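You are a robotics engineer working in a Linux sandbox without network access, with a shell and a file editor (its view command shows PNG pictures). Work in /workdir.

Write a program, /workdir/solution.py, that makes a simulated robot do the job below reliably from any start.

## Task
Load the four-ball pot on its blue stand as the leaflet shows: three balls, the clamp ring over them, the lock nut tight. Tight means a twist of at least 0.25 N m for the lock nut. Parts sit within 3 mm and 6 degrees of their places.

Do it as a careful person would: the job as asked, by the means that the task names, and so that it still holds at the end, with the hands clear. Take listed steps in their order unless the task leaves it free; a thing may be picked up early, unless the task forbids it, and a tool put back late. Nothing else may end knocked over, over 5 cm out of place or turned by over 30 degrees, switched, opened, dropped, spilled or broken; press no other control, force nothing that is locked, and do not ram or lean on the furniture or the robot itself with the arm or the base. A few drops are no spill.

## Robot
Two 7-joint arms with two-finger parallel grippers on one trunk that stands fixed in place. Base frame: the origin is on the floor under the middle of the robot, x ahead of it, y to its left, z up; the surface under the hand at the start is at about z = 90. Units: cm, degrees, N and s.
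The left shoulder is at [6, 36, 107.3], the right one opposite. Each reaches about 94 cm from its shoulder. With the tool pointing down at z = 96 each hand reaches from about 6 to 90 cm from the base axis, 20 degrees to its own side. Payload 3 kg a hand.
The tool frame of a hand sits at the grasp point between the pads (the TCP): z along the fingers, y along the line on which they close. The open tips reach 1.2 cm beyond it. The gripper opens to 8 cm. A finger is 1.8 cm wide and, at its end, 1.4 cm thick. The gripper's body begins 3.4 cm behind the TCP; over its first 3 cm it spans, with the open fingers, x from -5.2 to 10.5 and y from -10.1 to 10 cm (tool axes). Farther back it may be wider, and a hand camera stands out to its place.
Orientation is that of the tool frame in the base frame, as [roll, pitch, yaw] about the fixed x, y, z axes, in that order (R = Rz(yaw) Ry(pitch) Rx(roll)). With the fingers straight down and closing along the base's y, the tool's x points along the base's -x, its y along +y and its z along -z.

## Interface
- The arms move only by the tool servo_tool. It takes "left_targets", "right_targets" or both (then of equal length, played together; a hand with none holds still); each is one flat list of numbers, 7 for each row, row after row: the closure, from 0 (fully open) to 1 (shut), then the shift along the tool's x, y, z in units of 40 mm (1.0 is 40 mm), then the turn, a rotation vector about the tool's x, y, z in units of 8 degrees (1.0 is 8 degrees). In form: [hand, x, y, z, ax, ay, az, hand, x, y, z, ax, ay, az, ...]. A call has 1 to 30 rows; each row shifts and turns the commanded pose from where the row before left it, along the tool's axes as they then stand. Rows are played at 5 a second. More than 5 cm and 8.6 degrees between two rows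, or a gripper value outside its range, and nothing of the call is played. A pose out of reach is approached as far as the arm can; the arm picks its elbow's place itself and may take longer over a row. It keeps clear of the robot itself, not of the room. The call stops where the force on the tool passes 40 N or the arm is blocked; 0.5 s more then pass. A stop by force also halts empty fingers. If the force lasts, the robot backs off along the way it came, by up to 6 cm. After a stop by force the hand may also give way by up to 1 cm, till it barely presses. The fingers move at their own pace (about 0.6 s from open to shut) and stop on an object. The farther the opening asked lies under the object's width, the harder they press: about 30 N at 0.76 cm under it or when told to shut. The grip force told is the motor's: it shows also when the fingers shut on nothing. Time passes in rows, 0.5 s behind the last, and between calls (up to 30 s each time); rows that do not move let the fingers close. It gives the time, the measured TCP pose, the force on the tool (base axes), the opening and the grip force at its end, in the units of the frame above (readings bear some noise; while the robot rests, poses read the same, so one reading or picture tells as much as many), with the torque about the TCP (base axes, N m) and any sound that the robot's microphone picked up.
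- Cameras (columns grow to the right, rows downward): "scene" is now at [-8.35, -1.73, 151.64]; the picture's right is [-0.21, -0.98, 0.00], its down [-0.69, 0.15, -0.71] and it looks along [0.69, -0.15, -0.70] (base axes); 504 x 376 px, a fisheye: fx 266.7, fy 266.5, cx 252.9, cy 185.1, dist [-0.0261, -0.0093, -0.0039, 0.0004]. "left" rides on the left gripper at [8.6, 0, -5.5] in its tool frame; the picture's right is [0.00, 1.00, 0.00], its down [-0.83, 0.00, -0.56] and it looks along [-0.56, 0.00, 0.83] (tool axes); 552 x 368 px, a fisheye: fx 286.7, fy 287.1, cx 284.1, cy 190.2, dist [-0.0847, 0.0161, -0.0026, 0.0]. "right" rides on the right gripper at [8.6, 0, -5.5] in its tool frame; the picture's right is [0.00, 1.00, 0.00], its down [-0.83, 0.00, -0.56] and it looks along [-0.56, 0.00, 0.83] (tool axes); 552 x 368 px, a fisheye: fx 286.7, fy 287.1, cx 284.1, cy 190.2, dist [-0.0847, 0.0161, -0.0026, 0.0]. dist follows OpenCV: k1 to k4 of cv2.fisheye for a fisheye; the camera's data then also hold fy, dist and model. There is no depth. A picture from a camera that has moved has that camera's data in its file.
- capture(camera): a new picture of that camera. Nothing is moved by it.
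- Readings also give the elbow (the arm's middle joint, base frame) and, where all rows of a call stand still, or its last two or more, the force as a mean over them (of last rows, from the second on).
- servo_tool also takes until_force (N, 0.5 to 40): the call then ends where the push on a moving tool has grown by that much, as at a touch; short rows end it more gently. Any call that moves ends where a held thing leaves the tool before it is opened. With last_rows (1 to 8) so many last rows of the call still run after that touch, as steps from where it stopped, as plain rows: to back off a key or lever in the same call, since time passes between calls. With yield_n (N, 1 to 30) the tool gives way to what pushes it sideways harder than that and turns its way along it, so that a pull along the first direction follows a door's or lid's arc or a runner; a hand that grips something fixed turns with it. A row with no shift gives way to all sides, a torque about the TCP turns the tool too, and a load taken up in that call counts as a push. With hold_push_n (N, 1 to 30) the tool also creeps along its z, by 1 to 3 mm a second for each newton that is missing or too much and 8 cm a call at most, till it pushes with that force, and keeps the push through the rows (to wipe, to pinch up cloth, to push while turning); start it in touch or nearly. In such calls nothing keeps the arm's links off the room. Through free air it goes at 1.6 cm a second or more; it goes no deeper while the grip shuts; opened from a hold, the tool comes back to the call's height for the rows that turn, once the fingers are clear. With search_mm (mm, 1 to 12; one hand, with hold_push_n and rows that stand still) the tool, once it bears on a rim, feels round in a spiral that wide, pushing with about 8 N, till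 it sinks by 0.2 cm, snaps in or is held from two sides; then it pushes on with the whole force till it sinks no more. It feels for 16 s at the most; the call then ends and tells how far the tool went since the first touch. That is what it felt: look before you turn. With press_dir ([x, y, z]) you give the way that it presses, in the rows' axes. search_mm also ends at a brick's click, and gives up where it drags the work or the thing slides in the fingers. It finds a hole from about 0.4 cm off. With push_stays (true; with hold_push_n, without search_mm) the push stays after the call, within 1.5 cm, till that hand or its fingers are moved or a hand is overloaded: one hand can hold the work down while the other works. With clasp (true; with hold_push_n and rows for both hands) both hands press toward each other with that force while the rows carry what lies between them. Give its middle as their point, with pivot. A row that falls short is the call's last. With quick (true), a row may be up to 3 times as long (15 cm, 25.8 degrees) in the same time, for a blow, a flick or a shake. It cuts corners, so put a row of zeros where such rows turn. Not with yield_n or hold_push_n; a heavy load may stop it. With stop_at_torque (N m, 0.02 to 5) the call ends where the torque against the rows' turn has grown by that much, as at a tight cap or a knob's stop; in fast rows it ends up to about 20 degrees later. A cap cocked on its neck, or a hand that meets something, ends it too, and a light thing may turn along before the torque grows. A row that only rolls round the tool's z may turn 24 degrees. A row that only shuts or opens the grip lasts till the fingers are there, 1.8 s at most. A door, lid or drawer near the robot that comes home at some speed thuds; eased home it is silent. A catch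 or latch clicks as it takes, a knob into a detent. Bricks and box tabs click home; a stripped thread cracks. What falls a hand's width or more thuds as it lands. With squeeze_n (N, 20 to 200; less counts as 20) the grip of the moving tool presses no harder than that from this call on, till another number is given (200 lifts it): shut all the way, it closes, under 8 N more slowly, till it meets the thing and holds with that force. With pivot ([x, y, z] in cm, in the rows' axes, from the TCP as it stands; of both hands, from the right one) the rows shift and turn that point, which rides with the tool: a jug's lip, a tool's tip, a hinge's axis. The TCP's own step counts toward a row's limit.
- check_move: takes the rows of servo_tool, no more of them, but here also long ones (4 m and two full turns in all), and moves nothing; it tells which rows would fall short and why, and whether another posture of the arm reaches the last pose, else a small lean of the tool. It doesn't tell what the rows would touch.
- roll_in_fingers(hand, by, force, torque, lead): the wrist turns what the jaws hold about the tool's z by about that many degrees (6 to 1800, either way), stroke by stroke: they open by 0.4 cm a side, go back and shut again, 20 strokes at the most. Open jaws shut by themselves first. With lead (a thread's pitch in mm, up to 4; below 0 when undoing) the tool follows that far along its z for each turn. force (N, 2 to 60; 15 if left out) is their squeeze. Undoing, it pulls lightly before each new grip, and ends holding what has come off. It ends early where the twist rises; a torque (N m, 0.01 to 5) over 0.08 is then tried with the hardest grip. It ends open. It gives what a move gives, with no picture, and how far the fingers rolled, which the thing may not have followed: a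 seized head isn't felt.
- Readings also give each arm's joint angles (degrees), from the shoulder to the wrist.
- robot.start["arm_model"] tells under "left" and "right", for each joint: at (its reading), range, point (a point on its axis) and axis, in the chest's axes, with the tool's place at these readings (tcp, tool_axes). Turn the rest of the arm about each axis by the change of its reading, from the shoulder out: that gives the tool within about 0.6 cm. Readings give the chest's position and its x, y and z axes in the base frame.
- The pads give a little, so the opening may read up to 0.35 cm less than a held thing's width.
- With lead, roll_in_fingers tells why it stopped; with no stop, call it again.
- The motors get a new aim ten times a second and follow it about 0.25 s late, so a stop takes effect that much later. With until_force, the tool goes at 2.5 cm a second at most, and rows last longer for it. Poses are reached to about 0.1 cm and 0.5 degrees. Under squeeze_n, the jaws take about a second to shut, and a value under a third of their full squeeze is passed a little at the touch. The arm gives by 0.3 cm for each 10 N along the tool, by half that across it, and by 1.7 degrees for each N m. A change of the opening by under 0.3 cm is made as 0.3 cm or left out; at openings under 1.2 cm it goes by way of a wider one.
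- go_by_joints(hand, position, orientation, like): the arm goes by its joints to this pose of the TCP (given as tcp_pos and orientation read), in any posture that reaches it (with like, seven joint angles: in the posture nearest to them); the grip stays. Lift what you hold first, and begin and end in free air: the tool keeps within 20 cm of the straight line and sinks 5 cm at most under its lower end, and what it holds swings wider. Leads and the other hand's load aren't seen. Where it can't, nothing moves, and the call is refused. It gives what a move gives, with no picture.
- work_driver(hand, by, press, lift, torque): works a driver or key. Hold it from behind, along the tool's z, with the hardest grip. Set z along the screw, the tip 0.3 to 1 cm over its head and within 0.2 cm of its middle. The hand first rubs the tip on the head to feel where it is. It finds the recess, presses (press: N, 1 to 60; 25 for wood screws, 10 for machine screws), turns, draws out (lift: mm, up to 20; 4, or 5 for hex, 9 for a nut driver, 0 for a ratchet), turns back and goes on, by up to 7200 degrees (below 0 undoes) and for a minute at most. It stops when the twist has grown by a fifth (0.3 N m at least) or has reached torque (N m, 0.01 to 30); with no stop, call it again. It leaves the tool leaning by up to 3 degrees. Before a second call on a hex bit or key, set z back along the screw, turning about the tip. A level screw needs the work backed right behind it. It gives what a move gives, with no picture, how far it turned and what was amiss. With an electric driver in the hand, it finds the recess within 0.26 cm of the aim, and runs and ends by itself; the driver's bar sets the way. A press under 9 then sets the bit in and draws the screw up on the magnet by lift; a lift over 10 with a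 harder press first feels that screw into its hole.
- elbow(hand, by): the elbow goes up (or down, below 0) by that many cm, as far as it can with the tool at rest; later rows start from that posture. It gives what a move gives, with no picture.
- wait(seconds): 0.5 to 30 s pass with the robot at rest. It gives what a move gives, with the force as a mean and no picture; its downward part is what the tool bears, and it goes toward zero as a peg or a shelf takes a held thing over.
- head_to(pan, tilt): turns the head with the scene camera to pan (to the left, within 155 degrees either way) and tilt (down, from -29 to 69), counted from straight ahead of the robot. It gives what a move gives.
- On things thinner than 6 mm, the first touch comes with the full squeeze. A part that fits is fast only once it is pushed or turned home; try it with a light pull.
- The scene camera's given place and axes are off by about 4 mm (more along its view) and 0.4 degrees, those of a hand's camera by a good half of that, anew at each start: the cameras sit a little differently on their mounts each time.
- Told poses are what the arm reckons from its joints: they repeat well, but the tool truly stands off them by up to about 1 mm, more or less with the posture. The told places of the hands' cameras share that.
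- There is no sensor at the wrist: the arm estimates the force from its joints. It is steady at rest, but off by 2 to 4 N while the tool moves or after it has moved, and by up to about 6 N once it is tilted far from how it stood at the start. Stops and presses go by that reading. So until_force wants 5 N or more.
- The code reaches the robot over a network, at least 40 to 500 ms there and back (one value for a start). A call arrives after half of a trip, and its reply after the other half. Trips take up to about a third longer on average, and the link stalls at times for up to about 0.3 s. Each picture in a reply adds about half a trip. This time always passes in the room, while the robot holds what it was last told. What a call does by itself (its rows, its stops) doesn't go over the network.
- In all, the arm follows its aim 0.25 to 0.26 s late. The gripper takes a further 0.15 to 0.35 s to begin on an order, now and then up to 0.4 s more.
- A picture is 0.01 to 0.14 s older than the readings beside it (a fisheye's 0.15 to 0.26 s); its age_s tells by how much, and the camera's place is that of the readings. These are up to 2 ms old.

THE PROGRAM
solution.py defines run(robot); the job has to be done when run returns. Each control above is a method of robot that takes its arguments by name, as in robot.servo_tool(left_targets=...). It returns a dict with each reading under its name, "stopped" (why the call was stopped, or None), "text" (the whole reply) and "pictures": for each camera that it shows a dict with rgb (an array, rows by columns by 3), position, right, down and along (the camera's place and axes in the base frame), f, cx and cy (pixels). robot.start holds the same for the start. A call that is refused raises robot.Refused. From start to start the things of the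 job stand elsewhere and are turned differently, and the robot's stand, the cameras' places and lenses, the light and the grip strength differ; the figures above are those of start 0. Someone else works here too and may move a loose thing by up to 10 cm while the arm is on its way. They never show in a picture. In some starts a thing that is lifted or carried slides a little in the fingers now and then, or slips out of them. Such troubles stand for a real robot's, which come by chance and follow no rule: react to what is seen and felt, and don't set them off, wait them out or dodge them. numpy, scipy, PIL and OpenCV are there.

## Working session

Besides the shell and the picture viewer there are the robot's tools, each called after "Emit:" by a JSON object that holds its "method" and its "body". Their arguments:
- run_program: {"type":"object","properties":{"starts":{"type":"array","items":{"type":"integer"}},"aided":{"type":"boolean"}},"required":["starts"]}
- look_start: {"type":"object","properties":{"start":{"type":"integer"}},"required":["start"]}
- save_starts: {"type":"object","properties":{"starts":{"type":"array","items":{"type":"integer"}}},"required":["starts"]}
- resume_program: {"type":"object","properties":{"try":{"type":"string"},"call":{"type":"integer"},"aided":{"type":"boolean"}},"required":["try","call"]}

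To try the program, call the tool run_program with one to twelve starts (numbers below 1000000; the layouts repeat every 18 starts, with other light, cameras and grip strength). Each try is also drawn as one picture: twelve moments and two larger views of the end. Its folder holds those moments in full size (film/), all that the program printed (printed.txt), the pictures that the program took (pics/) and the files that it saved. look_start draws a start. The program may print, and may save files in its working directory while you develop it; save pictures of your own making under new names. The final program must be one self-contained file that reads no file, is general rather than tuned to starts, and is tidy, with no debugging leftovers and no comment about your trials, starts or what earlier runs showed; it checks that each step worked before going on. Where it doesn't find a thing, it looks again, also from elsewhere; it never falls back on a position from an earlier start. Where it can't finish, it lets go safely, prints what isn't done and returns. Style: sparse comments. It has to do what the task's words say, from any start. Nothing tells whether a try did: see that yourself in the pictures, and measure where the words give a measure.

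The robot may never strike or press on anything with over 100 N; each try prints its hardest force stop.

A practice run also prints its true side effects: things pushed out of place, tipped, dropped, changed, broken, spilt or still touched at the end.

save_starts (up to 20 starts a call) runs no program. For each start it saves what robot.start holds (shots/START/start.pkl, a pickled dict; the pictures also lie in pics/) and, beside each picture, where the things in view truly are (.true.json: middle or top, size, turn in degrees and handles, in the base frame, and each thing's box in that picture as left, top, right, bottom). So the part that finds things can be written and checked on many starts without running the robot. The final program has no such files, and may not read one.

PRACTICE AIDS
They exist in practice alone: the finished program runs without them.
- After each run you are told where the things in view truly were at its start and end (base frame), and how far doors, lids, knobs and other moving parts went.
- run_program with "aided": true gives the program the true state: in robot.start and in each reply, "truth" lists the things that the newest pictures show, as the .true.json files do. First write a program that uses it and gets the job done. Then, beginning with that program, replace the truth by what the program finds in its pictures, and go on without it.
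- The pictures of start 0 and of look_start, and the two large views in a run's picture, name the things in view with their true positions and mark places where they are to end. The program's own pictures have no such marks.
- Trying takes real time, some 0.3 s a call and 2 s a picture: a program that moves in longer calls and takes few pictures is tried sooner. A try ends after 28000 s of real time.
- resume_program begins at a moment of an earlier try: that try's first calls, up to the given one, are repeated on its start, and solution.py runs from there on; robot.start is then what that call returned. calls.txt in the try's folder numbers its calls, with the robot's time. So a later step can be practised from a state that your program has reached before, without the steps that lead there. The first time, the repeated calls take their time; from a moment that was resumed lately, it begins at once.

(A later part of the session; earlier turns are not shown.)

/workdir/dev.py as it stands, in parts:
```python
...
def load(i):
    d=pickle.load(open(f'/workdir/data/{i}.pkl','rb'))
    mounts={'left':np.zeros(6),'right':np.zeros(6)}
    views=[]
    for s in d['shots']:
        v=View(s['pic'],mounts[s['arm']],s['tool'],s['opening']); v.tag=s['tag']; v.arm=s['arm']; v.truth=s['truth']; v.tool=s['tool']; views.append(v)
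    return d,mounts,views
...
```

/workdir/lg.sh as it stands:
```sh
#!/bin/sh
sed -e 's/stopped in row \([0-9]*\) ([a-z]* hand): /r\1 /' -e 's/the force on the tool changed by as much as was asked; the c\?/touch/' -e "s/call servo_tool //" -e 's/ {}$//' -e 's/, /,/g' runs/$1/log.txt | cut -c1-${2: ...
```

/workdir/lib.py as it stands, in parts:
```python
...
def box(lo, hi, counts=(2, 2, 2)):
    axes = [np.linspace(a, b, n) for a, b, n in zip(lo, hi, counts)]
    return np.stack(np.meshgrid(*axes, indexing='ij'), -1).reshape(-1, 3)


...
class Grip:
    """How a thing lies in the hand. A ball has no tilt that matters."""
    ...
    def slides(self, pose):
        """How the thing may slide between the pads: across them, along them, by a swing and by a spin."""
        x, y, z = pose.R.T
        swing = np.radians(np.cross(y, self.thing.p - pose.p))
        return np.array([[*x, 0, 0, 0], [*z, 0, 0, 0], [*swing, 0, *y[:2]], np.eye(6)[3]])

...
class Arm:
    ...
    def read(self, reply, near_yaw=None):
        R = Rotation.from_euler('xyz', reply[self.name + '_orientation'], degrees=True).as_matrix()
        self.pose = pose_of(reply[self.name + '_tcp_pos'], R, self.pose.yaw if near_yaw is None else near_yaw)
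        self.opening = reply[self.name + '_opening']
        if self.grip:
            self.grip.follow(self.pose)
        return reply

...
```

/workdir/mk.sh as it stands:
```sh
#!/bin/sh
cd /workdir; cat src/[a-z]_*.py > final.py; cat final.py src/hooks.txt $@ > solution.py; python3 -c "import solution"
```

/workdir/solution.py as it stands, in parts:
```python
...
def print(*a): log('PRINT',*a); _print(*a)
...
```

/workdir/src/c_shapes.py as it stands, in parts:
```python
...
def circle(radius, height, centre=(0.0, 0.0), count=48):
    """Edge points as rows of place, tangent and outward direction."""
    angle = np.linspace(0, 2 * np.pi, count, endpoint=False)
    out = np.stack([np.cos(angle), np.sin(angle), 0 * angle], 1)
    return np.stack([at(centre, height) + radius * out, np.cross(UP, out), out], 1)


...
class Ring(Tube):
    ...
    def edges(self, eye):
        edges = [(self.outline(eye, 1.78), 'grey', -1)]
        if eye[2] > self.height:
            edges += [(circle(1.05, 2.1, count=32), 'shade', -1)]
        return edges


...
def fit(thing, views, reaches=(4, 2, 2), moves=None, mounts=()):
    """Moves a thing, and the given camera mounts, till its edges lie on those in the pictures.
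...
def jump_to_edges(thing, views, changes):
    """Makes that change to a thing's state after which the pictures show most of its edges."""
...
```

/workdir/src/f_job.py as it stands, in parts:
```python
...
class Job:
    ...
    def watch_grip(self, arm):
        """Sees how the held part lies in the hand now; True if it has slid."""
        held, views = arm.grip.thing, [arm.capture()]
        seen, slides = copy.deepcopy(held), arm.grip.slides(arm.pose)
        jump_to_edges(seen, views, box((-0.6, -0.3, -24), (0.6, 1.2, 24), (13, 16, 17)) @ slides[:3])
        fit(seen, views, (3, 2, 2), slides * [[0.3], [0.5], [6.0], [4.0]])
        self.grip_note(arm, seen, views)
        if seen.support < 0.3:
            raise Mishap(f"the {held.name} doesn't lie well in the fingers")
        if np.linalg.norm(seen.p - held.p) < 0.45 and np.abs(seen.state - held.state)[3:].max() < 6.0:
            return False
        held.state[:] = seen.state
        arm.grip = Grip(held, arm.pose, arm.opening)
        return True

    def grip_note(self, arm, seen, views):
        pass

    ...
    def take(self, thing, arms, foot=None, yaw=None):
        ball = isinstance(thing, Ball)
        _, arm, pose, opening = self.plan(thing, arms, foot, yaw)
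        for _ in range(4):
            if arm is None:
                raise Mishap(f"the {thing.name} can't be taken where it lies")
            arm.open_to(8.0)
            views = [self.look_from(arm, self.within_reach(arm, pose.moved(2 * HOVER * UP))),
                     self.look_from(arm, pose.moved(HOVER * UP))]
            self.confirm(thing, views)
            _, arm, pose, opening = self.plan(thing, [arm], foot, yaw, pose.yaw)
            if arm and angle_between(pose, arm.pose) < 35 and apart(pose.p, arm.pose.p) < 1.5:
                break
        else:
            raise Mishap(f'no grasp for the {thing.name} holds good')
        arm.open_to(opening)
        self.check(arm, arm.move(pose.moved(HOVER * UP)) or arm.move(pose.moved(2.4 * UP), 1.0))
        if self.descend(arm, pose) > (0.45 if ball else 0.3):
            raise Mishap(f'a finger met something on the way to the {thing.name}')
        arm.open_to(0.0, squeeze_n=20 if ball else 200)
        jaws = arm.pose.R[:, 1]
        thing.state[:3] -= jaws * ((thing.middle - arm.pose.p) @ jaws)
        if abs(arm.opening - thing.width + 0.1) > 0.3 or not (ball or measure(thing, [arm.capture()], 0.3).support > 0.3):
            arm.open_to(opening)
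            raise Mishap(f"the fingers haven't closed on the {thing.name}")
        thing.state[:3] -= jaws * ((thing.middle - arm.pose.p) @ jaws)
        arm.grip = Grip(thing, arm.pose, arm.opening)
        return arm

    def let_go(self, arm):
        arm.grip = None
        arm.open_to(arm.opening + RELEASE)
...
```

View /workdir/v/a.png

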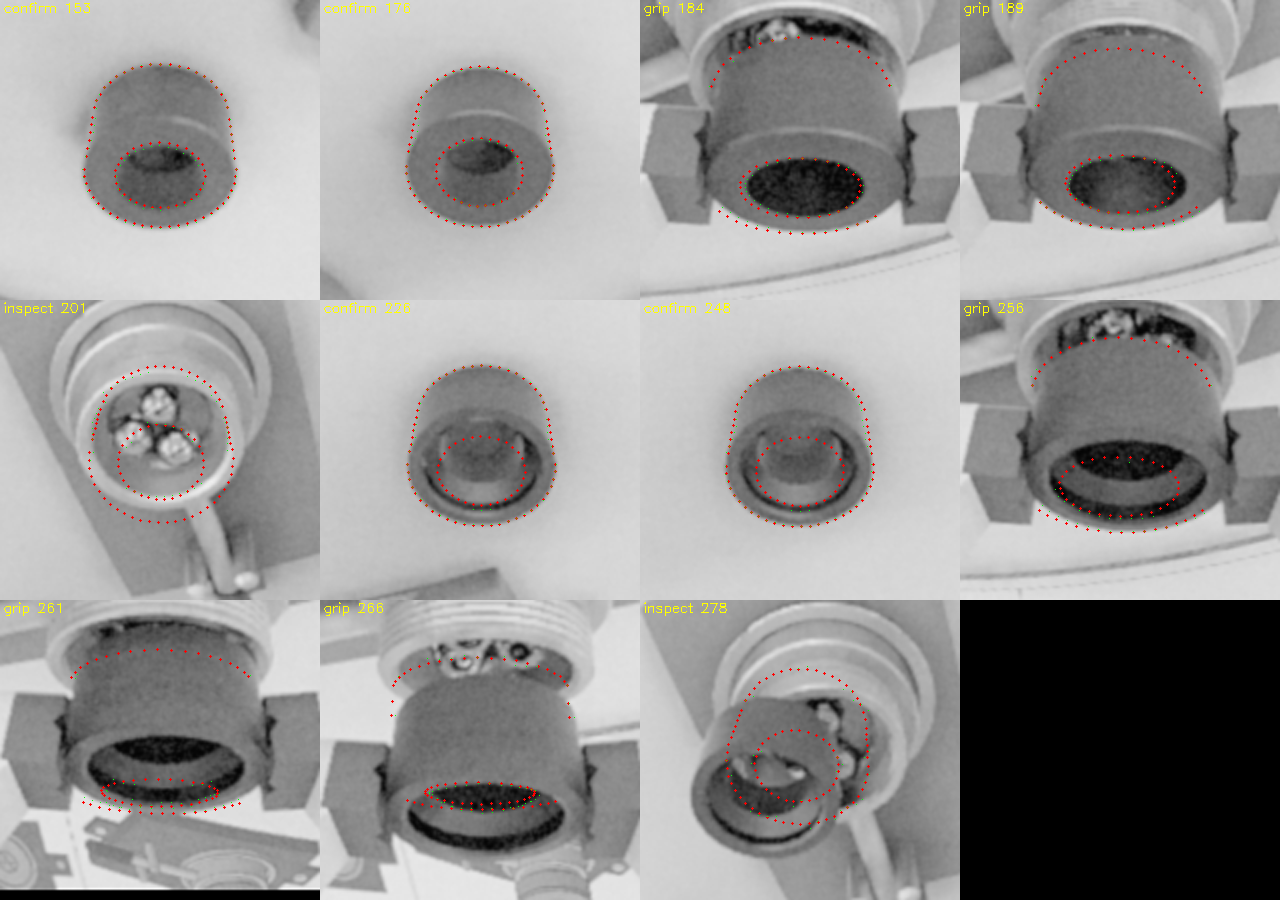

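```bash
cd /workdir && python3 - <<'E'
def sub(p,a,b):
    s=open(p).read(); assert a in s,(p,a); open(p,'w').write(s.replace(a,b))
s=open('src/f_job.py').read()
a=s.index("        jump_to_edges(seen, views, box((-0.6"); b=s.index("    def grip_note")
s=s[:a]+'''        jump_to_edges(seen, views, box((-0.3, -24), (1.2, 24), (16, 17))[:, :2] @ slides[1:3]) if 0 else None
        fit(seen, views, (4, 3, 2), slides[1:] * [[0.5], [6.0], [4.0]])
        self.grip_note(arm, seen, views)
        return False

'''+s[b:]
s=s.replace("""        arm.grip = Grip(thing, arm.pose, arm.opening)
        return arm
""","""        arm.grip = Grip(thing, arm.pose, arm.opening)
        if not ball:
            self.watch_grip(arm)
        return arm
""")
open('src/f_job.py','w').write(s)
sub('src/c_shapes.py',"circle(1.05, 2.1, count=32)","circle(1.0, 2.1, count=32)")
E
./mk.sh
```

```text
(no output)
```

Emit:
{"method": "run_program", "body": {"starts": [4,5,7,8,10,11,12,14,15,16,17,23], "aided": true}}

```text
start 4: the program ran to its end; ended at 495 s after 246 calls; force stops 0; side effects: none; picture: runs/020_start4/film.png
truly, at the start (base frame, cm): ball pot middle [71.9, -18.3, 91.8], turned -121.0 degrees; test ball middle [67.8, 25.4, 90.6], turned -96.0 degrees; test ball middle [72.8, 15.4, 90.6], turned -27.0 degrees; clamp ring middle [78.7, -1.9, 91.0], turned -128.0 degrees; lock nut middle [59.1, -4.6, 91.0], turned 45.0 degrees; ball rest middle [71.7, 29.5, 91.0], turned -96.0 degrees; filter funnel middle [71.8, -34.5, 93.7], turned -90.0 degrees; yellow membrane cassette middle [62.6, -36.5, 90.5], turned -90.0 degrees; filter funnel middle [71.4, -42.0, 93.7], turned -90.0 degrees; blue membrane cassette middle [62.0, -43.0, 90.5], turned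 -90.0 degrees; filter funnel middle [71.0, -49.5, 93.7], turned -90.0 degrees
truly, at the end (base frame, cm): ball pot middle [70.1, 4.2, 93.0], turned -90.0 degrees; test ball middle [69.3, 9.0, 93.8], turned -101.0 degrees; test ball middle [70.5, 8.5, 93.8], turned -52.0 degrees; clamp ring middle [70.0, 9.1, 94.7], turned -130.0 degrees; lock nut middle [70.1, 9.0, 95.2], turned 33.0 degrees; blue membrane cassette middle [62.0, -43.0, 90.5], turned -90.0 degrees; yellow membrane cassette middle [62.6, -36.5, 90.5], turned -90.0 degrees; red membrane cassette middle [63.2, -49.5, 90.5], turned -90.0 degrees; filter funnel middle [71.0, -49.5, 93.7], turned -90.0 degrees; filter funnel middle [71.4, -42.0, 93.7], turned -90.0 degrees; filter funnel middle [71.8, -34.5, 93.7], turned -90.0 degrees; computer mouse middle [48.0, 77.8, 91.9], turned -95.0 degrees
Done.

start 5: the program ran to its end; ended at 442 s after 225 calls; force stops 0; side effects: none; picture: runs/020_start5/film.png
truly, at the start (base frame, cm): ball pot middle [70.1, -21.6, 91.8], turned 37.0 degrees; test ball middle [69.3, 21.3, 90.6], turned -171.0 degrees; test ball middle [49.7, 17.2, 90.6], turned 54.0 degrees; test ball middle [53.2, 4.2, 90.6], turned -76.0 degrees; clamp ring middle [69.6, 12.7, 91.0], turned 90.0 degrees; lock nut middle [51.6, -26.3, 91.0], turned 167.0 degrees; ball rest middle [59.0, 18.0, 91.0], turned -90.0 degrees; filter funnel middle [66.8, -44.5, 93.7], turned -90.0 degrees; yellow membrane cassette middle [57.6, -46.5, 90.5], turned -90.0 degrees; filter funnel middle [66.4, -52.0, 93.7], turned -90.0 degrees; blue membrane cassette middle [57.0, -53.0, 90.5], turned -90.0 degrees
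truly, at the end (base frame, cm): ball pot middle [65.0, -5.9, 93.0], turned -91.0 degrees; test ball middle [64.4, -0.8, 93.8], turned -115.0 degrees; test ball middle [65.6, -0.4, 93.8], turned 37.0 degrees; clamp ring middle [65.1, -1.0, 94.7], turned 93.0 degrees; lock nut middle [65.1, -1.0, 95.2], turned 150.0 degrees; yellow membrane cassette middle [57.6, -46.5, 90.5], turned -90.0 degrees; blue membrane cassette middle [57.0, -53.0, 90.5], turned -90.0 degrees; computer mouse middle [43.0, 67.8, 91.9], turned -95.0 degrees; red membrane cassette middle [58.2, -59.5, 90.5], turned -90.0 degrees; filter funnel middle [66.8, -44.5, 93.7], turned -90.0 degrees; filter funnel middle [66.4, -52.0, 93.7], turned -90.0 degrees; filter funnel middle [66.0, -59.5, 93.7], turned -90.0 degrees; ball rest middle [59.0, 18.0, 91.0], turned -90.0 degrees
Done.

start 7: the program ran to its end; ended at 456 s after 218 calls; force stops 0; side effects: none; picture: runs/020_start7/film.png
truly, at the start (base frame, cm): ball pot middle [42.9, 2.6, 91.8], turned -101.0 degrees; test ball middle [66.8, 22.1, 90.6], turned -129.0 degrees; test ball middle [67.5, 35.1, 90.6], turned -39.0 degrees; clamp ring middle [73.4, 30.5, 91.0], turned -55.0 degrees; lock nut middle [75.1, 11.1, 91.0], turned -174.0 degrees; ball rest middle [59.0, 33.0, 91.0], turned -90.0 degrees; filter funnel middle [66.8, -29.5, 93.7], turned -90.0 degrees; yellow membrane cassette middle [57.6, -31.5, 90.5], turned -90.0 degrees
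truly, at the end (base frame, cm): ball pot middle [65.1, 9.1, 93.0], turned -90.0 degrees; test ball middle [65.4, 13.3, 93.8], turned -167.0 degrees; test ball middle [64.2, 13.9, 93.8], turned -39.0 degrees; clamp ring middle [65.0, 14.0, 94.7], turned -55.0 degrees; lock nut middle [65.0, 14.0, 95.2], turned 172.0 degrees; blue membrane cassette middle [57.0, -38.0, 90.5], turned -90.0 degrees; red membrane cassette middle [58.2, -44.5, 90.5], turned -90.0 degrees; yellow membrane cassette middle [57.6, -31.5, 90.5], turned -90.0 degrees; ball rest middle [59.0, 33.0, 91.0], turned -90.0 degrees; filter funnel middle [66.0, -44.5, 93.7], turned -90.0 degrees; filter funnel middle [66.4, -37.0, 93.7], turned -90.0 degrees; filter funnel middle [66.8, -29.5, 93.7], turned -90.0 degrees; filter manifold middle [66.0, -67.0, 93.7], turned -90.0 degrees
Done.

start 8: the program ran to its end; ended at 576 s after 302 calls; force stops 0; side effects: none; picture: runs/020_start8/film.png
truly, at the start (base frame, cm): ball pot middle [50.8, -19.3, 91.8], turned -176.0 degrees; test ball middle [58.2, 22.4, 90.6], turned 28.0 degrees; test ball middle [61.3, 29.0, 90.6], turned 40.0 degrees; test ball middle [67.2, -1.4, 90.6], turned 163.0 degrees; clamp ring middle [67.1, 13.8, 91.0], turned -65.0 degrees; lock nut middle [62.9, -28.1, 91.0], turned 7.0 degrees; ball rest middle [54.0, 18.0, 91.0], turned -90.0 degrees; four-ball pot leaflet middle [86.3, 6.1, 103.3], turned -91.0 degrees; filter funnel middle [61.8, -44.5, 93.7], turned -90.0 degrees; yellow membrane cassette middle [52.6, -46.5, 90.5], turned -90.0 degrees; filter funnel middle [61.4, -52.0, 93.7], turned -90.0 degrees
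truly, at the end (base frame, cm): ball pot middle [60.1, -5.8, 93.0], turned -90.0 degrees; test ball middle [59.9, -1.7, 93.8], turned 5.0 degrees; test ball middle [60.7, -0.7, 93.8], turned 111.0 degrees; clamp ring middle [60.0, -1.0, 94.7], turned -60.0 degrees; lock nut middle [60.0, -0.9, 95.2], turned -11.0 degrees; yellow membrane cassette middle [52.6, -46.5, 90.5], turned -90.0 degrees; blue membrane cassette middle [52.0, -53.0, 90.5], turned -90.0 degrees; filter funnel middle [61.8, -44.5, 93.7], turned -90.0 degrees; filter funnel middle [61.4, -52.0, 93.7], turned -90.0 degrees; red membrane cassette middle [53.2, -59.5, 90.5], turned -90.0 degrees; computer mouse middle [38.0, 67.8, 91.9], turned -95.0 degrees; filter funnel middle [61.0, -59.5, 93.7], turned -90.0 degrees; ball rest middle [54.0, 18.0, 91.0], turned -90.0 degrees
While seating the pot: the pot has slipped out of the fingers.
While fitting the clamp ring: the clamp ring has slipped out of the fingers.
Done.

start 10: the program ran to its end; ended at 539 s after 255 calls; force stops 0; side effects: none; picture: runs/020_start10/film.png
truly, at the start (base frame, cm): ball pot middle [45.1, -10.9, 91.8], turned -156.0 degrees; test ball middle [67.5, 13.5, 90.6], turned -58.0 degrees; test ball middle [47.0, 12.4, 90.6], turned -145.0 degrees; test ball middle [71.4, -2.0, 90.6], turned 36.0 degrees; clamp ring middle [42.1, 3.2, 91.0], turned 93.0 degrees; lock nut middle [70.2, 7.3, 91.0], turned -75.0 degrees; ball rest middle [54.0, 23.0, 91.0], turned -90.0 degrees; filter funnel middle [61.8, -39.5, 93.7], turned -90.0 degrees; yellow membrane cassette middle [52.6, -41.5, 90.5], turned -90.0 degrees; filter funnel middle [61.4, -47.0, 93.7], turned -90.0 degrees;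 four-ball pot leaflet middle [87.5, 9.7, 103.3], turned -94.0 degrees; blue membrane cassette middle [52.0, -48.0, 90.5], turned -90.0 degrees
truly, at the end (base frame, cm): ball pot middle [60.1, -0.9, 93.0], turned -90.0 degrees; test ball middle [59.5, 3.5, 93.8], turned 171.0 degrees; clamp ring middle [60.1, 3.9, 94.7], turned 93.0 degrees; lock nut middle [60.0, 3.9, 95.2], turned -91.0 degrees; blue membrane cassette middle [52.0, -48.0, 90.5], turned -90.0 degrees; yellow membrane cassette middle [52.6, -41.5, 90.5], turned -90.0 degrees; red membrane cassette middle [53.2, -54.5, 90.5], turned -90.0 degrees; filter funnel middle [61.4, -47.0, 93.7], turned -90.0 degrees; filter funnel middle [61.8, -39.5, 93.7], turned -90.0 degrees; filter funnel middle [61.0, -54.5, 93.7], turned -90.0 degrees; ball rest middle [54.0, 23.0, 91.0], turned -90.0 degrees; computer mouse middle [38.0, 72.8, 91.9], turned -95.0 degrees
While setting the lock nut on: the lock nut is no longer where it was seen.
Done.

start 11: the program ran to its end; ended at 484 s after 224 calls; force stops 0; side effects: none; picture: runs/020_start11/film.png
truly, at the start (base frame, cm): ball pot middle [53.7, -19.2, 91.8], turned -62.0 degrees; test ball middle [67.0, 26.5, 90.6], turned -55.0 degrees; test ball middle [73.1, 3.8, 90.6], turned 97.0 degrees; test ball middle [55.8, 15.4, 90.6], turned -46.0 degrees; clamp ring middle [71.0, 13.0, 91.0], turned 111.0 degrees; lock nut middle [44.9, 0.5, 91.0], turned -41.0 degrees; ball rest middle [54.0, 23.0, 91.0], turned -90.0 degrees; filter funnel middle [61.8, -39.5, 93.7], turned -90.0 degrees; yellow membrane cassette middle [52.6, -41.5, 90.5], turned -90.0 degrees; filter funnel middle [61.4, -47.0, 93.7], turned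 -90.0 degrees; blue membrane cassette middle [52.0, -48.0, 90.5], turned -90.0 degrees
truly, at the end (base frame, cm): ball pot middle [60.1, -0.9, 93.0], turned -90.0 degrees; test ball middle [59.3, 4.1, 93.8], turned -61.0 degrees; test ball middle [60.3, 3.3, 93.8], turned -45.0 degrees; clamp ring middle [60.0, 4.0, 94.7], turned 113.0 degrees; lock nut middle [60.1, 4.0, 95.2], turned -56.0 degrees; blue membrane cassette middle [52.0, -48.0, 90.5], turned -90.0 degrees; yellow membrane cassette middle [52.6, -41.5, 90.5], turned -90.0 degrees; red membrane cassette middle [53.2, -54.5, 90.5], turned -90.0 degrees; filter funnel middle [61.4, -47.0, 93.7], turned -90.0 degrees; filter funnel middle [61.8, -39.5, 93.7], turned -90.0 degrees; filter funnel middle [61.0, -54.5, 93.7], turned -90.0 degrees; ball rest middle [54.0, 23.0, 91.0], turned -90.0 degrees; computer mouse middle [38.0, 72.8, 91.9], turned -95.0 degrees
Done.

start 12: the program ran to its end; ended at 636 s after 325 calls; force stops 0; side effects: none; picture: runs/020_start12/film.png
truly, at the start (base frame, cm): ball pot middle [48.0, -15.6, 91.8], turned -27.0 degrees; test ball middle [60.0, 32.8, 90.6], turned -107.0 degrees; test ball middle [78.6, 4.1, 90.6], turned -133.0 degrees; test ball middle [68.4, -4.2, 91.8], turned -79.0 degrees; clamp ring middle [74.6, -7.9, 91.0], turned -39.0 degrees; lock nut middle [71.4, -20.7, 91.0], turned 174.0 degrees; ball rest middle [59.0, 23.0, 91.0], turned -90.0 degrees; filter funnel middle [66.8, -39.5, 93.7], turned -90.0 degrees; yellow membrane cassette middle [57.6, -41.5, 90.5], turned -90.0 degrees; filter funnel middle [66.4, -47.0, 93.7], turned -90.0 degrees; blue membrane cassette middle [57.0, -48.0, 90.5],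 turned -90.0 degrees; filter funnel middle [66.0, -54.5, 93.7], turned -90.0 degrees; four-ball pot leaflet middle [94.0, -4.1, 103.3], turned -88.0 degrees; red membrane cassette middle [58.2, -54.5, 90.5], turned -90.0 degrees
truly, at the end (base frame, cm): ball pot middle [65.0, -0.9, 93.0], turned -90.0 degrees; test ball middle [64.8, 3.3, 93.8], turned -141.0 degrees; clamp ring middle [65.1, 4.0, 94.7], turned -31.0 degrees; lock nut middle [65.1, 4.0, 95.2], turned 160.0 degrees; ball rest middle [59.0, 23.0, 91.0], turned -90.0 degrees; four-ball pot leaflet middle [94.0, -4.1, 103.3], turned -88.0 degrees; blue membrane cassette middle [57.0, -48.0, 90.5], turned -90.0 degrees; yellow membrane cassette middle [57.6, -41.5, 90.5], turned -90.0 degrees; red membrane cassette middle [58.2, -54.5, 90.5], turned -90.0 degrees; filter funnel middle [66.4, -47.0, 93.7], turned -90.0 degrees; filter funnel middle [66.8, -39.5, 93.7], turned -90.0 degrees; filter funnel middle [66.0, -54.5, 93.7], turned -90.0 degrees
While seating the pot: a finger met something on the way to the pot.
While fitting the clamp ring: the clamp ring has slipped out of the fingers.
While tightening the lock nut: the left arm stopped: the arm fell short.
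While tightening the lock nut: the left hand fell short of its goal.
While tightening the lock nut: the left hand fell short of its goal.
While tightening the lock nut: the left hand fell short of its goal.
While tightening the lock nut: the left hand fell short of its goal.
While tightening the lock nut: the left hand fell short of its goal.
Traceback (most recent call last):
  File "solution.py", line 1360, in run
    try: _run(_R(robot))
         ~~~~^^^^^^^^^^^
  File "solution.py", line 1288, in run
    Job(robot).work()
    ~~~~~~~~~~~~~~~^^
  File "solution.py", line 1283, in work
    self.go(arm, arm.home)
    ~~~~~~~^^^^^^^^^^^^^^^
  File "solution.py", line 930, in go
    raise Mishap(f'the {arm.name} hand fell short of its goal')
<run_path>.Mishap: the left hand fell short of its goal

start 14: the program ran to its end; ended at 624 s after 300 calls; force stops 0; side effects: none; picture: runs/020_start14/film.png
truly, at the start (base frame, cm): ball pot middle [52.2, -35.2, 91.8], turned -95.0 degrees; test ball middle [49.3, -0.3, 90.6], turned -80.0 degrees; test ball middle [60.3, 28.6, 90.6], turned -179.0 degrees; test ball middle [46.6, -11.8, 90.6], turned -50.0 degrees; clamp ring middle [51.2, 1.6, 91.0], turned -94.0 degrees; lock nut middle [67.1, -18.3, 91.0], turned 14.0 degrees; ball rest middle [54.0, 18.0, 91.0], turned -90.0 degrees; filter funnel middle [61.8, -44.5, 93.7], turned -90.0 degrees; yellow membrane cassette middle [52.6, -46.5, 90.5], turned -90.0 degrees; filter funnel middle [61.4, -52.0, 93.7], turned -90.0 degrees
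truly, at the end (base frame, cm): ball pot middle [60.1, -5.9, 93.0], turned -90.0 degrees; test ball middle [60.4, -0.3, 93.8], turned -68.0 degrees; test ball middle [59.4, -1.2, 93.8], turned -55.0 degrees; clamp ring middle [60.1, -1.0, 94.7], turned -94.0 degrees; lock nut middle [60.1, -1.0, 95.2], turned -1.0 degrees; yellow membrane cassette middle [52.6, -46.5, 90.5], turned -90.0 degrees; blue membrane cassette middle [52.0, -53.0, 90.5], turned -90.0 degrees; filter funnel middle [61.8, -44.5, 93.7], turned -90.0 degrees; filter funnel middle [61.4, -52.0, 93.7], turned -90.0 degrees; red membrane cassette middle [53.2, -59.5, 90.5], turned -90.0 degrees; computer mouse middle [38.0, 67.8, 91.9], turned -95.0 degrees; filter funnel middle [61.0, -59.5, 93.7], turned -90.0 degrees; ball rest middle [54.0, 18.0, 91.0], turned -90.0 degrees
While seating the pot: the pot has slipped out of the fingers.
While fitting the clamp ring: the clamp ring has slipped out of the fingers.
Done.

start 15: the program ran to its end; ended at 575 s after 265 calls; force stops 0; side effects: none; picture: runs/020_start15/film.png
truly, at the start (base frame, cm): ball pot middle [42.2, -1.2, 91.8], turned 22.0 degrees; test ball middle [68.2, 9.2, 90.6], turned -131.0 degrees; test ball middle [65.8, 3.7, 90.6], turned -141.0 degrees; test ball middle [62.5, -14.1, 90.6], turned -148.0 degrees; clamp ring middle [64.4, 16.0, 91.0], turned -166.0 degrees; lock nut middle [46.3, -14.6, 91.0], turned 18.0 degrees; ball rest middle [54.0, 18.0, 91.0], turned -90.0 degrees; filter funnel middle [61.8, -44.5, 93.7], turned -90.0 degrees; yellow membrane cassette middle [52.6, -46.5, 90.5], turned -90.0 degrees; filter funnel middle [61.4, -52.0, 93.7], turned -90.0 degrees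; four-ball pot leaflet middle [86.5, 0.9, 103.3], turned -95.0 degrees
truly, at the end (base frame, cm): ball pot middle [60.0, -5.9, 93.0], turned -90.0 degrees; test ball middle [59.7, -0.4, 93.8], turned -94.0 degrees; test ball middle [59.7, -1.7, 93.8], turned -129.0 degrees; clamp ring middle [60.1, -1.1, 94.7], turned -166.0 degrees; lock nut middle [60.1, -1.0, 95.2], turned 2.0 degrees; yellow membrane cassette middle [52.6, -46.5, 90.5], turned -90.0 degrees; blue membrane cassette middle [52.0, -53.0, 90.5], turned -90.0 degrees; filter funnel middle [61.8, -44.5, 93.7], turned -90.0 degrees; filter funnel middle [61.4, -52.0, 93.7], turned -90.0 degrees; red membrane cassette middle [53.2, -59.5, 90.5], turned -90.0 degrees; computer mouse middle [38.0, 67.8, 91.9], turned -95.0 degrees; filter funnel middle [61.0, -59.5, 93.7], turned -90.0 degrees; ball rest middle [54.0, 18.0, 91.0], turned -90.0 degrees
While seating the pot: a finger met something on the way to the pot.
Done.

start 16: the program ran to its end; ended at 518 s after 209 calls; force stops 0; side effects: none; picture: runs/020_start16/film.png
truly, at the start (base frame, cm): ball pot middle [63.5, -33.3, 91.8], turned 1.0 degrees; test ball middle [52.6, -10.5, 90.6], turned 126.0 degrees; test ball middle [53.6, -7.0, 90.6], turned 84.0 degrees; clamp ring middle [64.1, -22.3, 91.0], turned 31.0 degrees; lock nut middle [74.2, -19.9, 91.0], turned 143.0 degrees; ball rest middle [59.0, 13.0, 91.0], turned -90.0 degrees; yellow membrane cassette middle [57.6, -51.5, 90.5], turned -90.0 degrees; filter funnel middle [66.8, -49.5, 93.7], turned -90.0 degrees; blue membrane cassette middle [57.0, -58.0, 90.5], turned -90.0 degrees; filter funnel middle [66.4, -57.0, 93.7], turned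 -90.0 degrees; red membrane cassette middle [58.2, -64.5, 90.5], turned -90.0 degrees; filter funnel middle [66.0, -64.5, 93.7], turned -90.0 degrees
truly, at the end (base frame, cm): ball pot middle [65.0, -10.8, 93.0], turned -90.0 degrees; test ball middle [64.3, -6.4, 93.8], turned 122.0 degrees; test ball middle [65.6, -6.5, 93.8], turned 104.0 degrees; test ball middle [64.9, -5.2, 93.8], turned -127.0 degrees; clamp ring middle [65.0, -6.0, 94.7], turned 33.0 degrees; lock nut middle [65.0, -6.0, 95.2], turned 129.0 degrees; computer mouse middle [43.0, 62.8, 91.9], turned -95.0 degrees; yellow membrane cassette middle [57.6, -51.5, 90.5], turned -90.0 degrees; blue membrane cassette middle [57.0, -58.0, 90.5], turned -90.0 degrees; filter funnel middle [66.8, -49.5, 93.7], turned -90.0 degrees; red membrane cassette middle [58.2, -64.5, 90.5], turned -90.0 degrees; filter funnel middle [66.4, -57.0, 93.7], turned -90.0 degrees; filter funnel middle [66.0, -64.5, 93.7], turned -90.0 degrees
Done.

start 17: the program ran to its end; ended at 643 s after 300 calls; force stops 0; side effects: none; picture: runs/020_start17/film.png
truly, at the start (base frame, cm): ball pot middle [46.6, -16.0, 91.8], turned 168.0 degrees; test ball middle [74.0, 22.8, 90.6], turned 131.0 degrees; test ball middle [57.8, -10.0, 90.6], turned -163.0 degrees; test ball middle [68.7, 20.8, 90.6], turned 2.0 degrees; clamp ring middle [76.9, 24.3, 91.0], turned -94.0 degrees; lock nut middle [54.4, 9.8, 91.0], turned -28.0 degrees; yellow membrane cassette middle [57.6, -41.5, 90.5], turned -90.0 degrees; filter funnel middle [66.8, -39.5, 93.7], turned -90.0 degrees; ball rest middle [59.0, 23.0, 91.0], turned -90.0 degrees; blue membrane cassette middle [57.0, -48.0, 90.5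], turned -90.0 degrees; filter funnel middle [66.4, -47.0, 93.7], turned -90.0 degrees; red membrane cassette middle [58.2, -54.5, 90.5], turned -90.0 degrees; filter funnel middle [66.0, -54.5, 93.7], turned -90.0 degrees
truly, at the end (base frame, cm): ball pot middle [65.1, -0.9, 93.0], turned -90.0 degrees; test ball middle [65.1, 3.2, 93.8], turned -76.0 degrees; clamp ring middle [65.0, 4.0, 94.7], turned -91.0 degrees; lock nut middle [65.1, 4.0, 95.2], turned -58.0 degrees; blue membrane cassette middle [57.0, -48.0, 90.5], turned -90.0 degrees; yellow membrane cassette middle [57.6, -41.5, 90.5], turned -90.0 degrees; red membrane cassette middle [58.2, -54.5, 90.5], turned -90.0 degrees; filter funnel middle [66.4, -47.0, 93.7], turned -90.0 degrees; filter funnel middle [66.8, -39.5, 93.7], turned -90.0 degrees; filter funnel middle [66.0, -54.5, 93.7], turned -90.0 degrees; computer mouse middle [43.0, 72.8, 91.9], turned -95.0 degrees; ball rest middle [59.0, 23.0, 91.0], turned -90.0 degrees
While seating the pot: the pot doesn't go into its place.
Done.

start 23: the program ran to its end; ended at 531 s after 258 calls; force stops 0; side effects: none; picture: runs/020_start23/film.png
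truly, at the start (base frame, cm): ball pot middle [70.1, -21.6, 91.8], turned 37.0 degrees; test ball middle [69.3, 21.3, 90.6], turned -171.0 degrees; test ball middle [49.7, 17.2, 90.6], turned 54.0 degrees; test ball middle [53.2, 4.2, 90.6], turned -76.0 degrees; clamp ring middle [69.6, 12.7, 91.0], turned 90.0 degrees; lock nut middle [51.6, -26.3, 91.0], turned 167.0 degrees; filter funnel middle [66.8, -44.5, 93.7], turned -90.0 degrees; yellow membrane cassette middle [57.6, -46.5, 90.5], turned -90.0 degrees; ball rest middle [59.0, 18.0, 91.0], turned -90.0 degrees; filter funnel middle [66.4, -52.0, 93.7], turned -90.0 degrees; blue membrane cassette middle [57.0, -53.0, 90.5], turned -90.0 degrees; filter funnel middle [66.0, -59.5, 93.7], turned -90.0 degrees; red membrane cassette middle [58.2, -59.5, 90.5], turned -90.0 degrees
truly, at the end (base frame, cm): ball pot middle [65.0, -5.8, 93.0], turned -91.0 degrees; test ball middle [64.3, -0.8, 93.8], turned -172.0 degrees; test ball middle [65.6, -0.5, 93.8], turned -120.0 degrees; clamp ring middle [65.0, -1.0, 94.7], turned 89.0 degrees; lock nut middle [65.1, -1.0, 95.2], turned 152.0 degrees; yellow membrane cassette middle [57.6, -46.5, 90.5], turned -90.0 degrees; blue membrane cassette middle [57.0, -53.0, 90.5], turned -90.0 degrees; computer mouse middle [43.0, 67.8, 91.9], turned -95.0 degrees; red membrane cassette middle [58.2, -59.5, 90.5], turned -90.0 degrees; filter funnel middle [66.8, -44.5, 93.7], turned -90.0 degrees; filter funnel middle [66.4, -52.0, 93.7], turned -90.0 degrees; filter funnel middle [66.0, -59.5, 93.7], turned -90.0 degrees; ball rest middle [59.0, 18.0, 91.0], turned -90.0 degrees
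While seating the pot: the pot is no longer where it was seen.
Done.
```

```bash
cd /workdir && for s in 8 14 12; do echo == $s; ./lg.sh 020_start$s 175 | grep -v "confirm ball\|let go ball\|seen pot\|balls in\|took ball" | grep -E -B3 -A2 "slipped" | grep -v descend; done; ./lg.sh 020_start12 230 | grep -A14 "roll_in" | cut -c1-230 | head -20
```

```text
== 8
[54 85s] grip pot d(tool) [0.04,-0.0,-0.02] dang [-0.06,0.63,0.05] sup 0.65 TRUE-own [0.02,0.05,0.0] yaw -176.0 tilt 0
[54 85s] took pot left [55.81,-18.82,93.48] yaw -85.6 lean [-0.02,0.2] op 4.49 offset [-0.23,0.01,3.48]
[55 88s]   {} stopped: r11 the held thing left the tool; the commanded pose is now the [57.6,-10.97,98.09] F [-1.0,0.4,0.7] M [-0.05,0.0,-0.1] op 0.0
[56 89s] PRINT While seating the pot: the pot has slipped out of the fingers.
[75 115s] survey {'thorough': False} ['nut(63.1,-28.2,90.0 t0 s0.71 l0.92)','rest(54.0,18.1,90.0 t0 s0.73 l0.43)','ring(67.2,13.8,90.0 t0 s0.70 l0.85)','pot(56.4,-13.8,90.0 t0
[88 141s] confirm pot [56.37,-13.77,90.0,-153.07] -> [56.4,-13.78,90.0,-152.9] sup 0.5 TRUE [56.34,-13.65,91.7] yaw -151.0 tilt 4 z [89.3,94.1]
--
[208 341s] grip clamp ring d(tool) [-0.01,0.0,-0.01] dang [-0.01,-0.12,-0.21] sup 0.65 TRUE-own [-0.17,0.14,0.05] yaw -65.0 tilt 0
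[208 341s] took clamp ring left [43.91,14.0,92.0] yaw -30.2 lean [-0.37,-0.25] op 3.51 offset [-0.06,0.0,2.0]
[209 344s]   {} stopped: r12 the held thing left the tool; the commanded pose is now the [51.01,7.39,94.78] F [-0.8,0.7,-0.7] M [-0.1,0.02,0.06] op 0.0
[210 345s] PRINT While fitting the clamp ring: the clamp ring has slipped out of the fingers.
[230 371s] survey {'thorough': False} ['pot(60.0,-1.0,91.2 t0 s0.62 l0.00)','nut(63.1,-28.1,90.0 t0 s0.70 l0.92)','rest(54.1,18.0,90.0 t0 s0.70 l0.44)','ring(49.0,11.3,90.0 t0
[242 392s] confirm clamp ring [49.0,11.28,90.0,0.0] -> [49.21,11.34,90.0,0.0] sup 0.73 TRUE [49.1,11.3,91.0] yaw -60.0 tilt 0 z [90.0,92.1]
== 14
[55 102s] grip pot d(tool) [0.03,-0.0,0.02] dang [0.19,0.03,0.42] sup 0.62 TRUE-own [0.03,0.01,-0.0] yaw -95.0 tilt 0
[55 102s] took pot right [52.55,-30.37,93.43] yaw -4.4 lean [-0.2,0.02] op 4.5 offset [-0.02,0.01,3.43]
[56 107s]   {} stopped: r18 the held thing left the tool; the commanded pose is now th [56.68,-14.27,96.74] F [0.3,-1.4,0.1] M [0.2,-0.24,-0.23] op 3.48
[57 108s] PRINT While seating the pot: the pot has slipped out of the fingers.
[78 139s] survey {'thorough': False} ['nut(67.1,-18.3,90.0 t0 s0.83 l0.91)','rest(54.0,18.0,90.0 t0 s0.77 l0.44)','ring(51.1,1.6,90.0 t0 s0.70 l0.88)','pot(55.9,-17.3,90.0 t0 
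[90 164s] confirm pot [55.91,-17.28,90.0,-92.7] -> [55.9,-17.31,90.0,-92.82] sup 0.68 TRUE [56.05,-17.36,91.8] yaw -93.0 tilt 0 z [90.0,93.6]
--
[188 340s] grip clamp ring d(tool) [0.03,-0.0,-0.03] dang [0.0,0.54,0.71] sup 0.32 TRUE-own [0.14,0.02,0.05] yaw -94.0 tilt 0
[188 340s] took clamp ring left [51.11,1.54,92.01] yaw -37.2 lean [0.12,0.16] op 3.51 offset [0.06,0.0,2.01]
[189 343s]   {} stopped: r5 the held thing left the tool; the commanded pose is now the  [49.23,1.77,94.81] F [1.1,0.5,0.8] M [-0.1,0.06,0.02] op 0.0
[190 344s] PRINT While fitting the clamp ring: the clamp ring has slipped out of the fingers.
[210 374s] survey {'thorough': False} ['pot(60.0,-1.0,91.2 t0 s0.47 l0.00)','nut(67.0,-18.3,90.0 t0 s0.75 l0.90)','rest(54.0,18.0,90.0 t0 s0.76 l0.44)','ring(50.5,0.6,90.0 t0 
[216 392s] confirm clamp ring [50.48,0.65,90.0,0.0] -> [50.5,0.75,90.0,0.0] sup 0.58 TRUE [50.6,0.7,91.0] yaw -95.0 tilt 0 z [90.0,92.1]
== 12
[207 354s] grip clamp ring d(tool) [0.01,0.0,-0.01] dang [-0.01,-0.08,0.19] sup 0.73 TRUE-own [0.05,-0.02,-0.05] yaw -38.0 tilt 0
[207 354s] took clamp ring right [56.25,-16.08,91.97] yaw 22.7 lean [-0.05,-0.13] op 3.54 offset [-0.0,0.0,1.97]
[208 357s]   {} stopped: r11 the held thing left the tool; the commanded pose is now th [59.6,-8.22,94.72] F [0.5,-3.1,-0.3] M [0.35,-0.15,0.03] op 0.0
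[209 358s] PRINT While fitting the clamp ring: the clamp ring has slipped out of the fingers.
[230 386s] survey {'thorough': False} ['pot(64.9,4.2,91.2 t0 s0.50 l0.00)','nut(71.6,-20.8,90.0 t0 s0.76 l0.90)','rest(59.2,23.0,90.0 t0 s0.64 l0.36)','ring(57.8,-10.1,90.0 t0
[236 404s] confirm clamp ring [57.81,-10.12,90.0,0.0] -> [57.78,-9.96,90.0,0.0] sup 0.6 TRUE [57.7,-9.9,91.0] yaw -30.0 tilt 0 z [90.0,92.1]
[309 569s]   call roll_in_fingers {'hand': 'left','by': 720,'force': 15,'torque': 0.45,'lead': 2.0} stopped:  [65.01,4.12,96.05] F [1.6,1.0,-0.7] M [-0.09,-0.13,-0.01] op 7.08 {'fingers rolled': 720.0,'strokes': 5}
[310 616s]   call roll_in_fingers {'hand': 'left','by': 720,'force': 15,'torque': 0.45,'lead': 2.0} stopped: the twist at the wrist rose to the torque asked for [65.04,4.11,95.9] F [0.1,0.1,-0.2] M [-0.05,-0.28,-0.03] op 7.05 {'fi
[314 626s]   near limit left [-25.8,84.6,101.8,89.1,-84.7,101.7,-208.8] [37.71,42.39,111.92]
[314 626s] PRINT While tightening the lock nut: the left arm stopped: the arm fell short.
[315 627s]   near limit left [-25.7,84.5,101.7,89.1,-84.6,101.7,-208.8] [37.68,42.3,111.99]
[316 628s]   near limit left [-24.9,88.7,105.4,89.3,-88.9,105.3,-208.5] [37.98,42.1,110.22]
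[316 628s] PRINT While tightening the lock nut: the left hand fell short of its goal.
[317 629s]   near limit left [-24.9,88.7,105.4,89.3,-88.9,105.4,-208.5] [37.98,42.1,110.22]
[318 630s]   near limit left [-24.9,88.7,105.4,89.3,-88.9,105.4,-208.5] [37.98,42.1,110.22]
[318 630s] PRINT While tightening the lock nut: the left hand fell short of its goal.
[319 631s]   near limit left [-24.9,88.7,105.4,89.3,-88.9,105.4,-208.5] [37.98,42.1,110.22]
[320 631s]   near limit left [-24.9,88.7,105.4,89.3,-88.9,105.4,-208.5] [37.98,42.1,110.22]
[320 631s] PRINT While tightening the lock nut: the left hand fell short of its goal.
[321 632s]   near limit left [-24.9,88.7,105.4,89.3,-88.9,105.4,-208.5] [37.98,42.1,110.22]
[322 633s]   near limit left [-24.9,88.7,105.4,89.3,-88.9,105.4,-208.5] [37.98,42.1,110.22]
[322 633s] PRINT While tightening the lock nut: the left hand fell short of its goal.
```

```bash
cd /workdir && for s in 4 5 7 8 10 11 12 14 15 16 17 23; do echo == $s; ./lg.sh 020_start$s 175 | grep -E "\] grip" | sed 's/d(tool)//; s/clamp //; s/lock //; s/ [0-9]*s\]/]/; s/TRUE-own/T/'| awk '{print}' ; done | cut -c1-110 | python3 -c "
import sys,re
for l in sys.stdin:
    m=re.search(r'T \[(.*?)\].*tilt (\d+)',l)
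    if l.startswith('==') or not m: print(l.strip()); continue
    t=[float(x) for x in m[1].split(',')]
    if max(map(abs,t))>.22 or int(m[2])>2: print(l.strip())
"
```

```text
== 4
== 5
[169] grip ring  [-0.04,-0.0,-0.02] dang [-0.04,-0.54,-0.92] sup 0.37 T [0.23,0.03,-0.03] yaw 90.0 tilt 0
[173] grip ring  [-0.12,-0.0,0.01] dang [-0.02,-1.7,-2.93] sup 0.4 T [0.15,0.03,0.02] yaw 91.0 tilt 3
== 7
== 8
== 10
[170] grip ring  [-0.0,0.0,-0.01] dang [-0.05,0.05,-0.05] sup 0.39 T [-0.24,-0.17,-0.06] yaw 93.0 tilt 0
[226] grip nut  [-0.02,-0.0,-0.04] dang [-0.02,0.21,-0.8] sup 0.52 T [-0.23,-0.04,0.05] yaw -74.0 tilt 0
[228] grip nut  [0.03,0.0,-0.1] dang [0.11,-0.3,1.13] sup 0.34 T [-0.24,0.01,0.02] yaw -74.0 tilt 0
== 11
== 12
== 14
== 15
== 16
[158] grip ring  [0.05,0.0,-0.01] dang [-0.05,-0.62,0.8] sup 0.42 T [0.14,0.15,-0.03] yaw 30.0 tilt 3
[181] grip nut  [0.01,0.0,0.0] dang [2.48,-0.09,0.32] sup 0.44 T [0.31,0.02,0.05] yaw 143.0 tilt 0
[183] grip nut  [0.08,-0.0,-0.04] dang [-6.68,-0.75,2.84] sup 0.5 T [0.25,0.07,-0.06] yaw 143.0 tilt 0
== 17
[56] grip pot  [-0.25,-0.0,0.15] dang [-2.59,-0.01,-3.94] sup 0.29 T [-0.16,-0.05,-0.44] yaw -90.0 tilt 0
[60] grip pot  [-0.19,0.0,0.23] dang [-1.77,0.01,-3.07] sup 0.39 T [-0.07,-0.01,-0.41] yaw -90.0 tilt 0
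[64] grip pot  [0.0,0.0,0.1] dang [-2.08,-0.0,0.08] sup 0.33 T [-0.04,0.03,-0.39] yaw -90.0 tilt 0
[68] grip pot  [-0.33,0.0,0.16] dang [-2.96,0.01,-5.33] sup 0.28 T [-0.16,-0.05,-0.39] yaw -90.0 tilt 1
[72] grip pot  [0.06,0.0,0.09] dang [-1.75,-0.0,1.0] sup 0.36 T [-0.09,0.02,-0.4] yaw -90.0 tilt 0
[76] grip pot  [0.04,0.0,0.11] dang [-1.79,-0.0,0.61] sup 0.34 T [-0.08,-0.02,-0.37] yaw -90.0 tilt 0
[80] grip pot  [-0.04,-0.0,0.09] dang [-2.03,0.0,-0.72] sup 0.32 T [-0.08,-0.09,-0.35] yaw -90.0 tilt 0
[84] grip pot  [0.05,0.0,0.11] dang [-1.71,0.0,0.74] sup 0.34 T [-0.08,-0.01,-0.4] yaw -90.0 tilt 0
[88] grip pot  [0.0,0.0,0.12] dang [-1.93,-0.0,0.07] sup 0.33 T [-0.12,-0.02,-0.38] yaw -90.0 tilt 0
== 23
```

```bash
cd /workdir && python3 - <<'E'
import pickle,numpy as np
Q=pickle.load(open('runs/020_start12/joints.pkl','rb'))
for n,h,q,e,p in Q:
    if 296<n<317: print(n,h,q,e,p)
s=pickle.load(open('shots/0/start.pkl','rb')); print(s['arm_model']['left']['range'],s['arm_model']['right']['range'])
E
grep -n "^31[0-4]\|^ *31[0-4]" runs/020_start12/calls.txt | cut -c1-400; ./lg.sh 020_start12 300 | grep -E "^\[(30[0-9]|31[0-4]) " | cut -c1-300; for s in 4 5 7 8 10 11 14 15 16 17 23; do ./lg.sh 020_start$s 400 | grep roll_in | tail -1 | sed 's/.*hand.: .\([a-z]*\).*asked for/\1/'; done
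```

```text
297 right [ -8.2  54.5  63.   81.3 -49.1  73.7  43.7] [34.7, -32.71, 122.59] [64.84, 4.19, 96.5]
298 right [ -8.1  51.8  64.2  79.1 -46.5  77.1  42.3] [33.79, -32.39, 124.0] [64.83, 4.17, 100.49]
299 left [-126.8   63.8  138.9  136.7  -36.4   98.3   26. ] [-5.01, 59.69, 126.79] [38.28, 43.98, 118.11]
300 right [-121.4   68.6  138.   136.4  -40.   102.2   30.4] [-3.49, -62.09, 124.5] [38.08, -43.96, 118.23]
301 left [-15.6  37.   56.3  91.5 -32.5  69.5  63.7] [29.72, 35.5, 129.8] [64.98, 4.04, 101.91]
303 left [-21.8  43.9  66.8  91.1 -41.5  73.    3.1] [31.31, 38.0, 127.81] [64.98, 4.03, 102.07]
305 left [-24.8  51.5  75.   90.  -50.6  78.3 -57.5] [33.01, 39.72, 125.3] [65.01, 4.06, 101.98]
307 left [-22.5  47.5  68.   92.1 -45.7  72.5 -16.5] [32.4, 38.71, 126.41] [64.99, 4.14, 99.54]
308 left [-22.1  49.9  66.6  93.5 -48.3  70.  -15.4] [33.21, 38.9, 125.11] [65.02, 4.11, 96.43]
311 left [  7.9  29.6  23.9  96.7 -13.6  56.3 -42.8] [27.49, 29.7, 131.01] [65.04, 4.12, 95.9]
312 left [  7.5  26.9  24.6  94.7 -12.2  60.8 -43.7] [26.41, 29.91, 132.12] [65.03, 4.1, 99.9]
313 left [  7.5  27.   24.6  94.7 -12.2  60.8 -43.7] [26.41, 29.91, 132.12] [65.02, 4.1, 99.89]
314 left [ -25.8   84.6  101.8   89.1  -84.7  101.7 -208.8] [37.71, 42.39, 111.92] [65.09, 4.21, 99.89]
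315 left [ -25.7   84.5  101.7   89.1  -84.6  101.7 -208.8] [37.68, 42.3, 111.99] [65.07, 4.16, 99.9]
316 left [ -24.9   88.7  105.4   89.3  -88.9  105.3 -208.5] [37.98, 42.1, 110.22] [64.95, 4.13, 99.88]
[[-164.0, 164.0], [-99.0, 99.0], [-164.0, 164.0], [6.0, 174.0], [-164.0, 164.0], [-33.0, 179.0], [-209.0, 119.0]] [[-164.0, 164.0], [-99.0, 99.0], [-164.0, 164.0], [6.0, 174.0], [-164.0, 164.0], [-33.0, 179.0], [-209.0, 119.0]]
310:310 615.7 s roll_in_fingers
311:311 617.1 s servo_tool
312:312 618.5 s servo_tool
313:313 619.5 s servo_tool
314:314 626.0 s servo_tool
[306 522s] seen lock nut d [-0.09,0.03,0.0] [-90.43,-0.4,0.17] sup 0.62 TRUE-own [-0.09,-0.0,0.05] yaw 173.0 tilt 0
[308 527s] descend [64.98,4.1,96.5] left -0.07 xy err [0.04,0.01]
[309 569s]   call roll_in_fingers {'hand': 'left','by': 720,'force': 15,'torque': 0.45,'lead': 2.0} stopped:  [65.01,4.12,96.05] F [1.6,1.0,-0.7] M [-0.09,-0.13,-0.01] op 7.08 {'fingers rolled': 720.0,'strokes': 5}
[310 616s]   call roll_in_fingers {'hand': 'left','by': 720,'force': 15,'torque': 0.45,'lead': 2.0} stopped: the twist at the wrist rose to the torque asked for [65.04,4.11,95.9] F [0.1,0.1,-0.2] M [-0.05,-0.28,-0.03] op 7.05 {'fingers rolled': 385.0,'strokes': 5}
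[314 626s]   near limit left [-25.8,84.6,101.8,89.1,-84.7,101.7,-208.8] [37.71,42.39,111.92]
[314 626s] PRINT While tightening the lock nut: the left arm stopped: the arm fell short.
left [70.06,9.07,95.86] F [1.1,0.8,0.0] M [-0.05,0.12,0.09] op 7.1 {'fingers rolled': 396.0,'strokes': 5}
right [65.13,-0.98,96.31] F [3.0,-2.8,0.1] M [0.24,0.25,0.12] op 7.12 {'fingers rolled': 385.0,'strokes': 5}
left [65.03,14.07,96.03] F [-0.5,-0.2,0.7] M [0.07,0.03,0.07] op 7.08 {'fingers rolled': 389.0,'strokes': 6}
right [60.11,-0.84,95.92] F [0.6,-0.4,0.2] M [0.04,0.1,-0.03] op 7.01 {'fingers rolled': 375.0,'strokes': 5}
left [60.07,4.04,96.01] F [-2.1,0.0,0.5] M [-0.05,-0.44,0.12] op 7.1 {'fingers rolled': 395.0,'strokes': 5}
left [60.07,3.97,95.84] F [1.6,1.6,0.1] M [-0.36,0.17,0.18] op 6.96 {'fingers rolled': 397.0,'strokes': 5}
right [60.06,-0.96,95.98] F [2.3,-1.4,0.6] M [0.16,0.13,0.02] op 7.05 {'fingers rolled': 382.0,'strokes': 5}
right [60.02,-0.83,95.87] F [0.6,0.6,-1.6] M [-0.04,-0.01,0.23] op 6.92 {'fingers rolled': 385.0,'strokes': 5}
right [64.96,-6.0,95.94] F [0.0,-0.9,1.3] M [0.06,0.09,-0.04] op 7.07 {'fingers rolled': 392.0,'strokes': 5}
left [65.13,4.05,95.98] F [2.6,0.1,3.1] M [-0.08,0.32,-0.06] op 7.1 {'fingers rolled': 411.0,'strokes': 5}
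right [65.09,-0.9,95.9] F [1.1,0.3,-0.1] M [0.13,0.34,-0.02] op 7.1 {'fingers rolled': 386.0,'strokes': 5}
```

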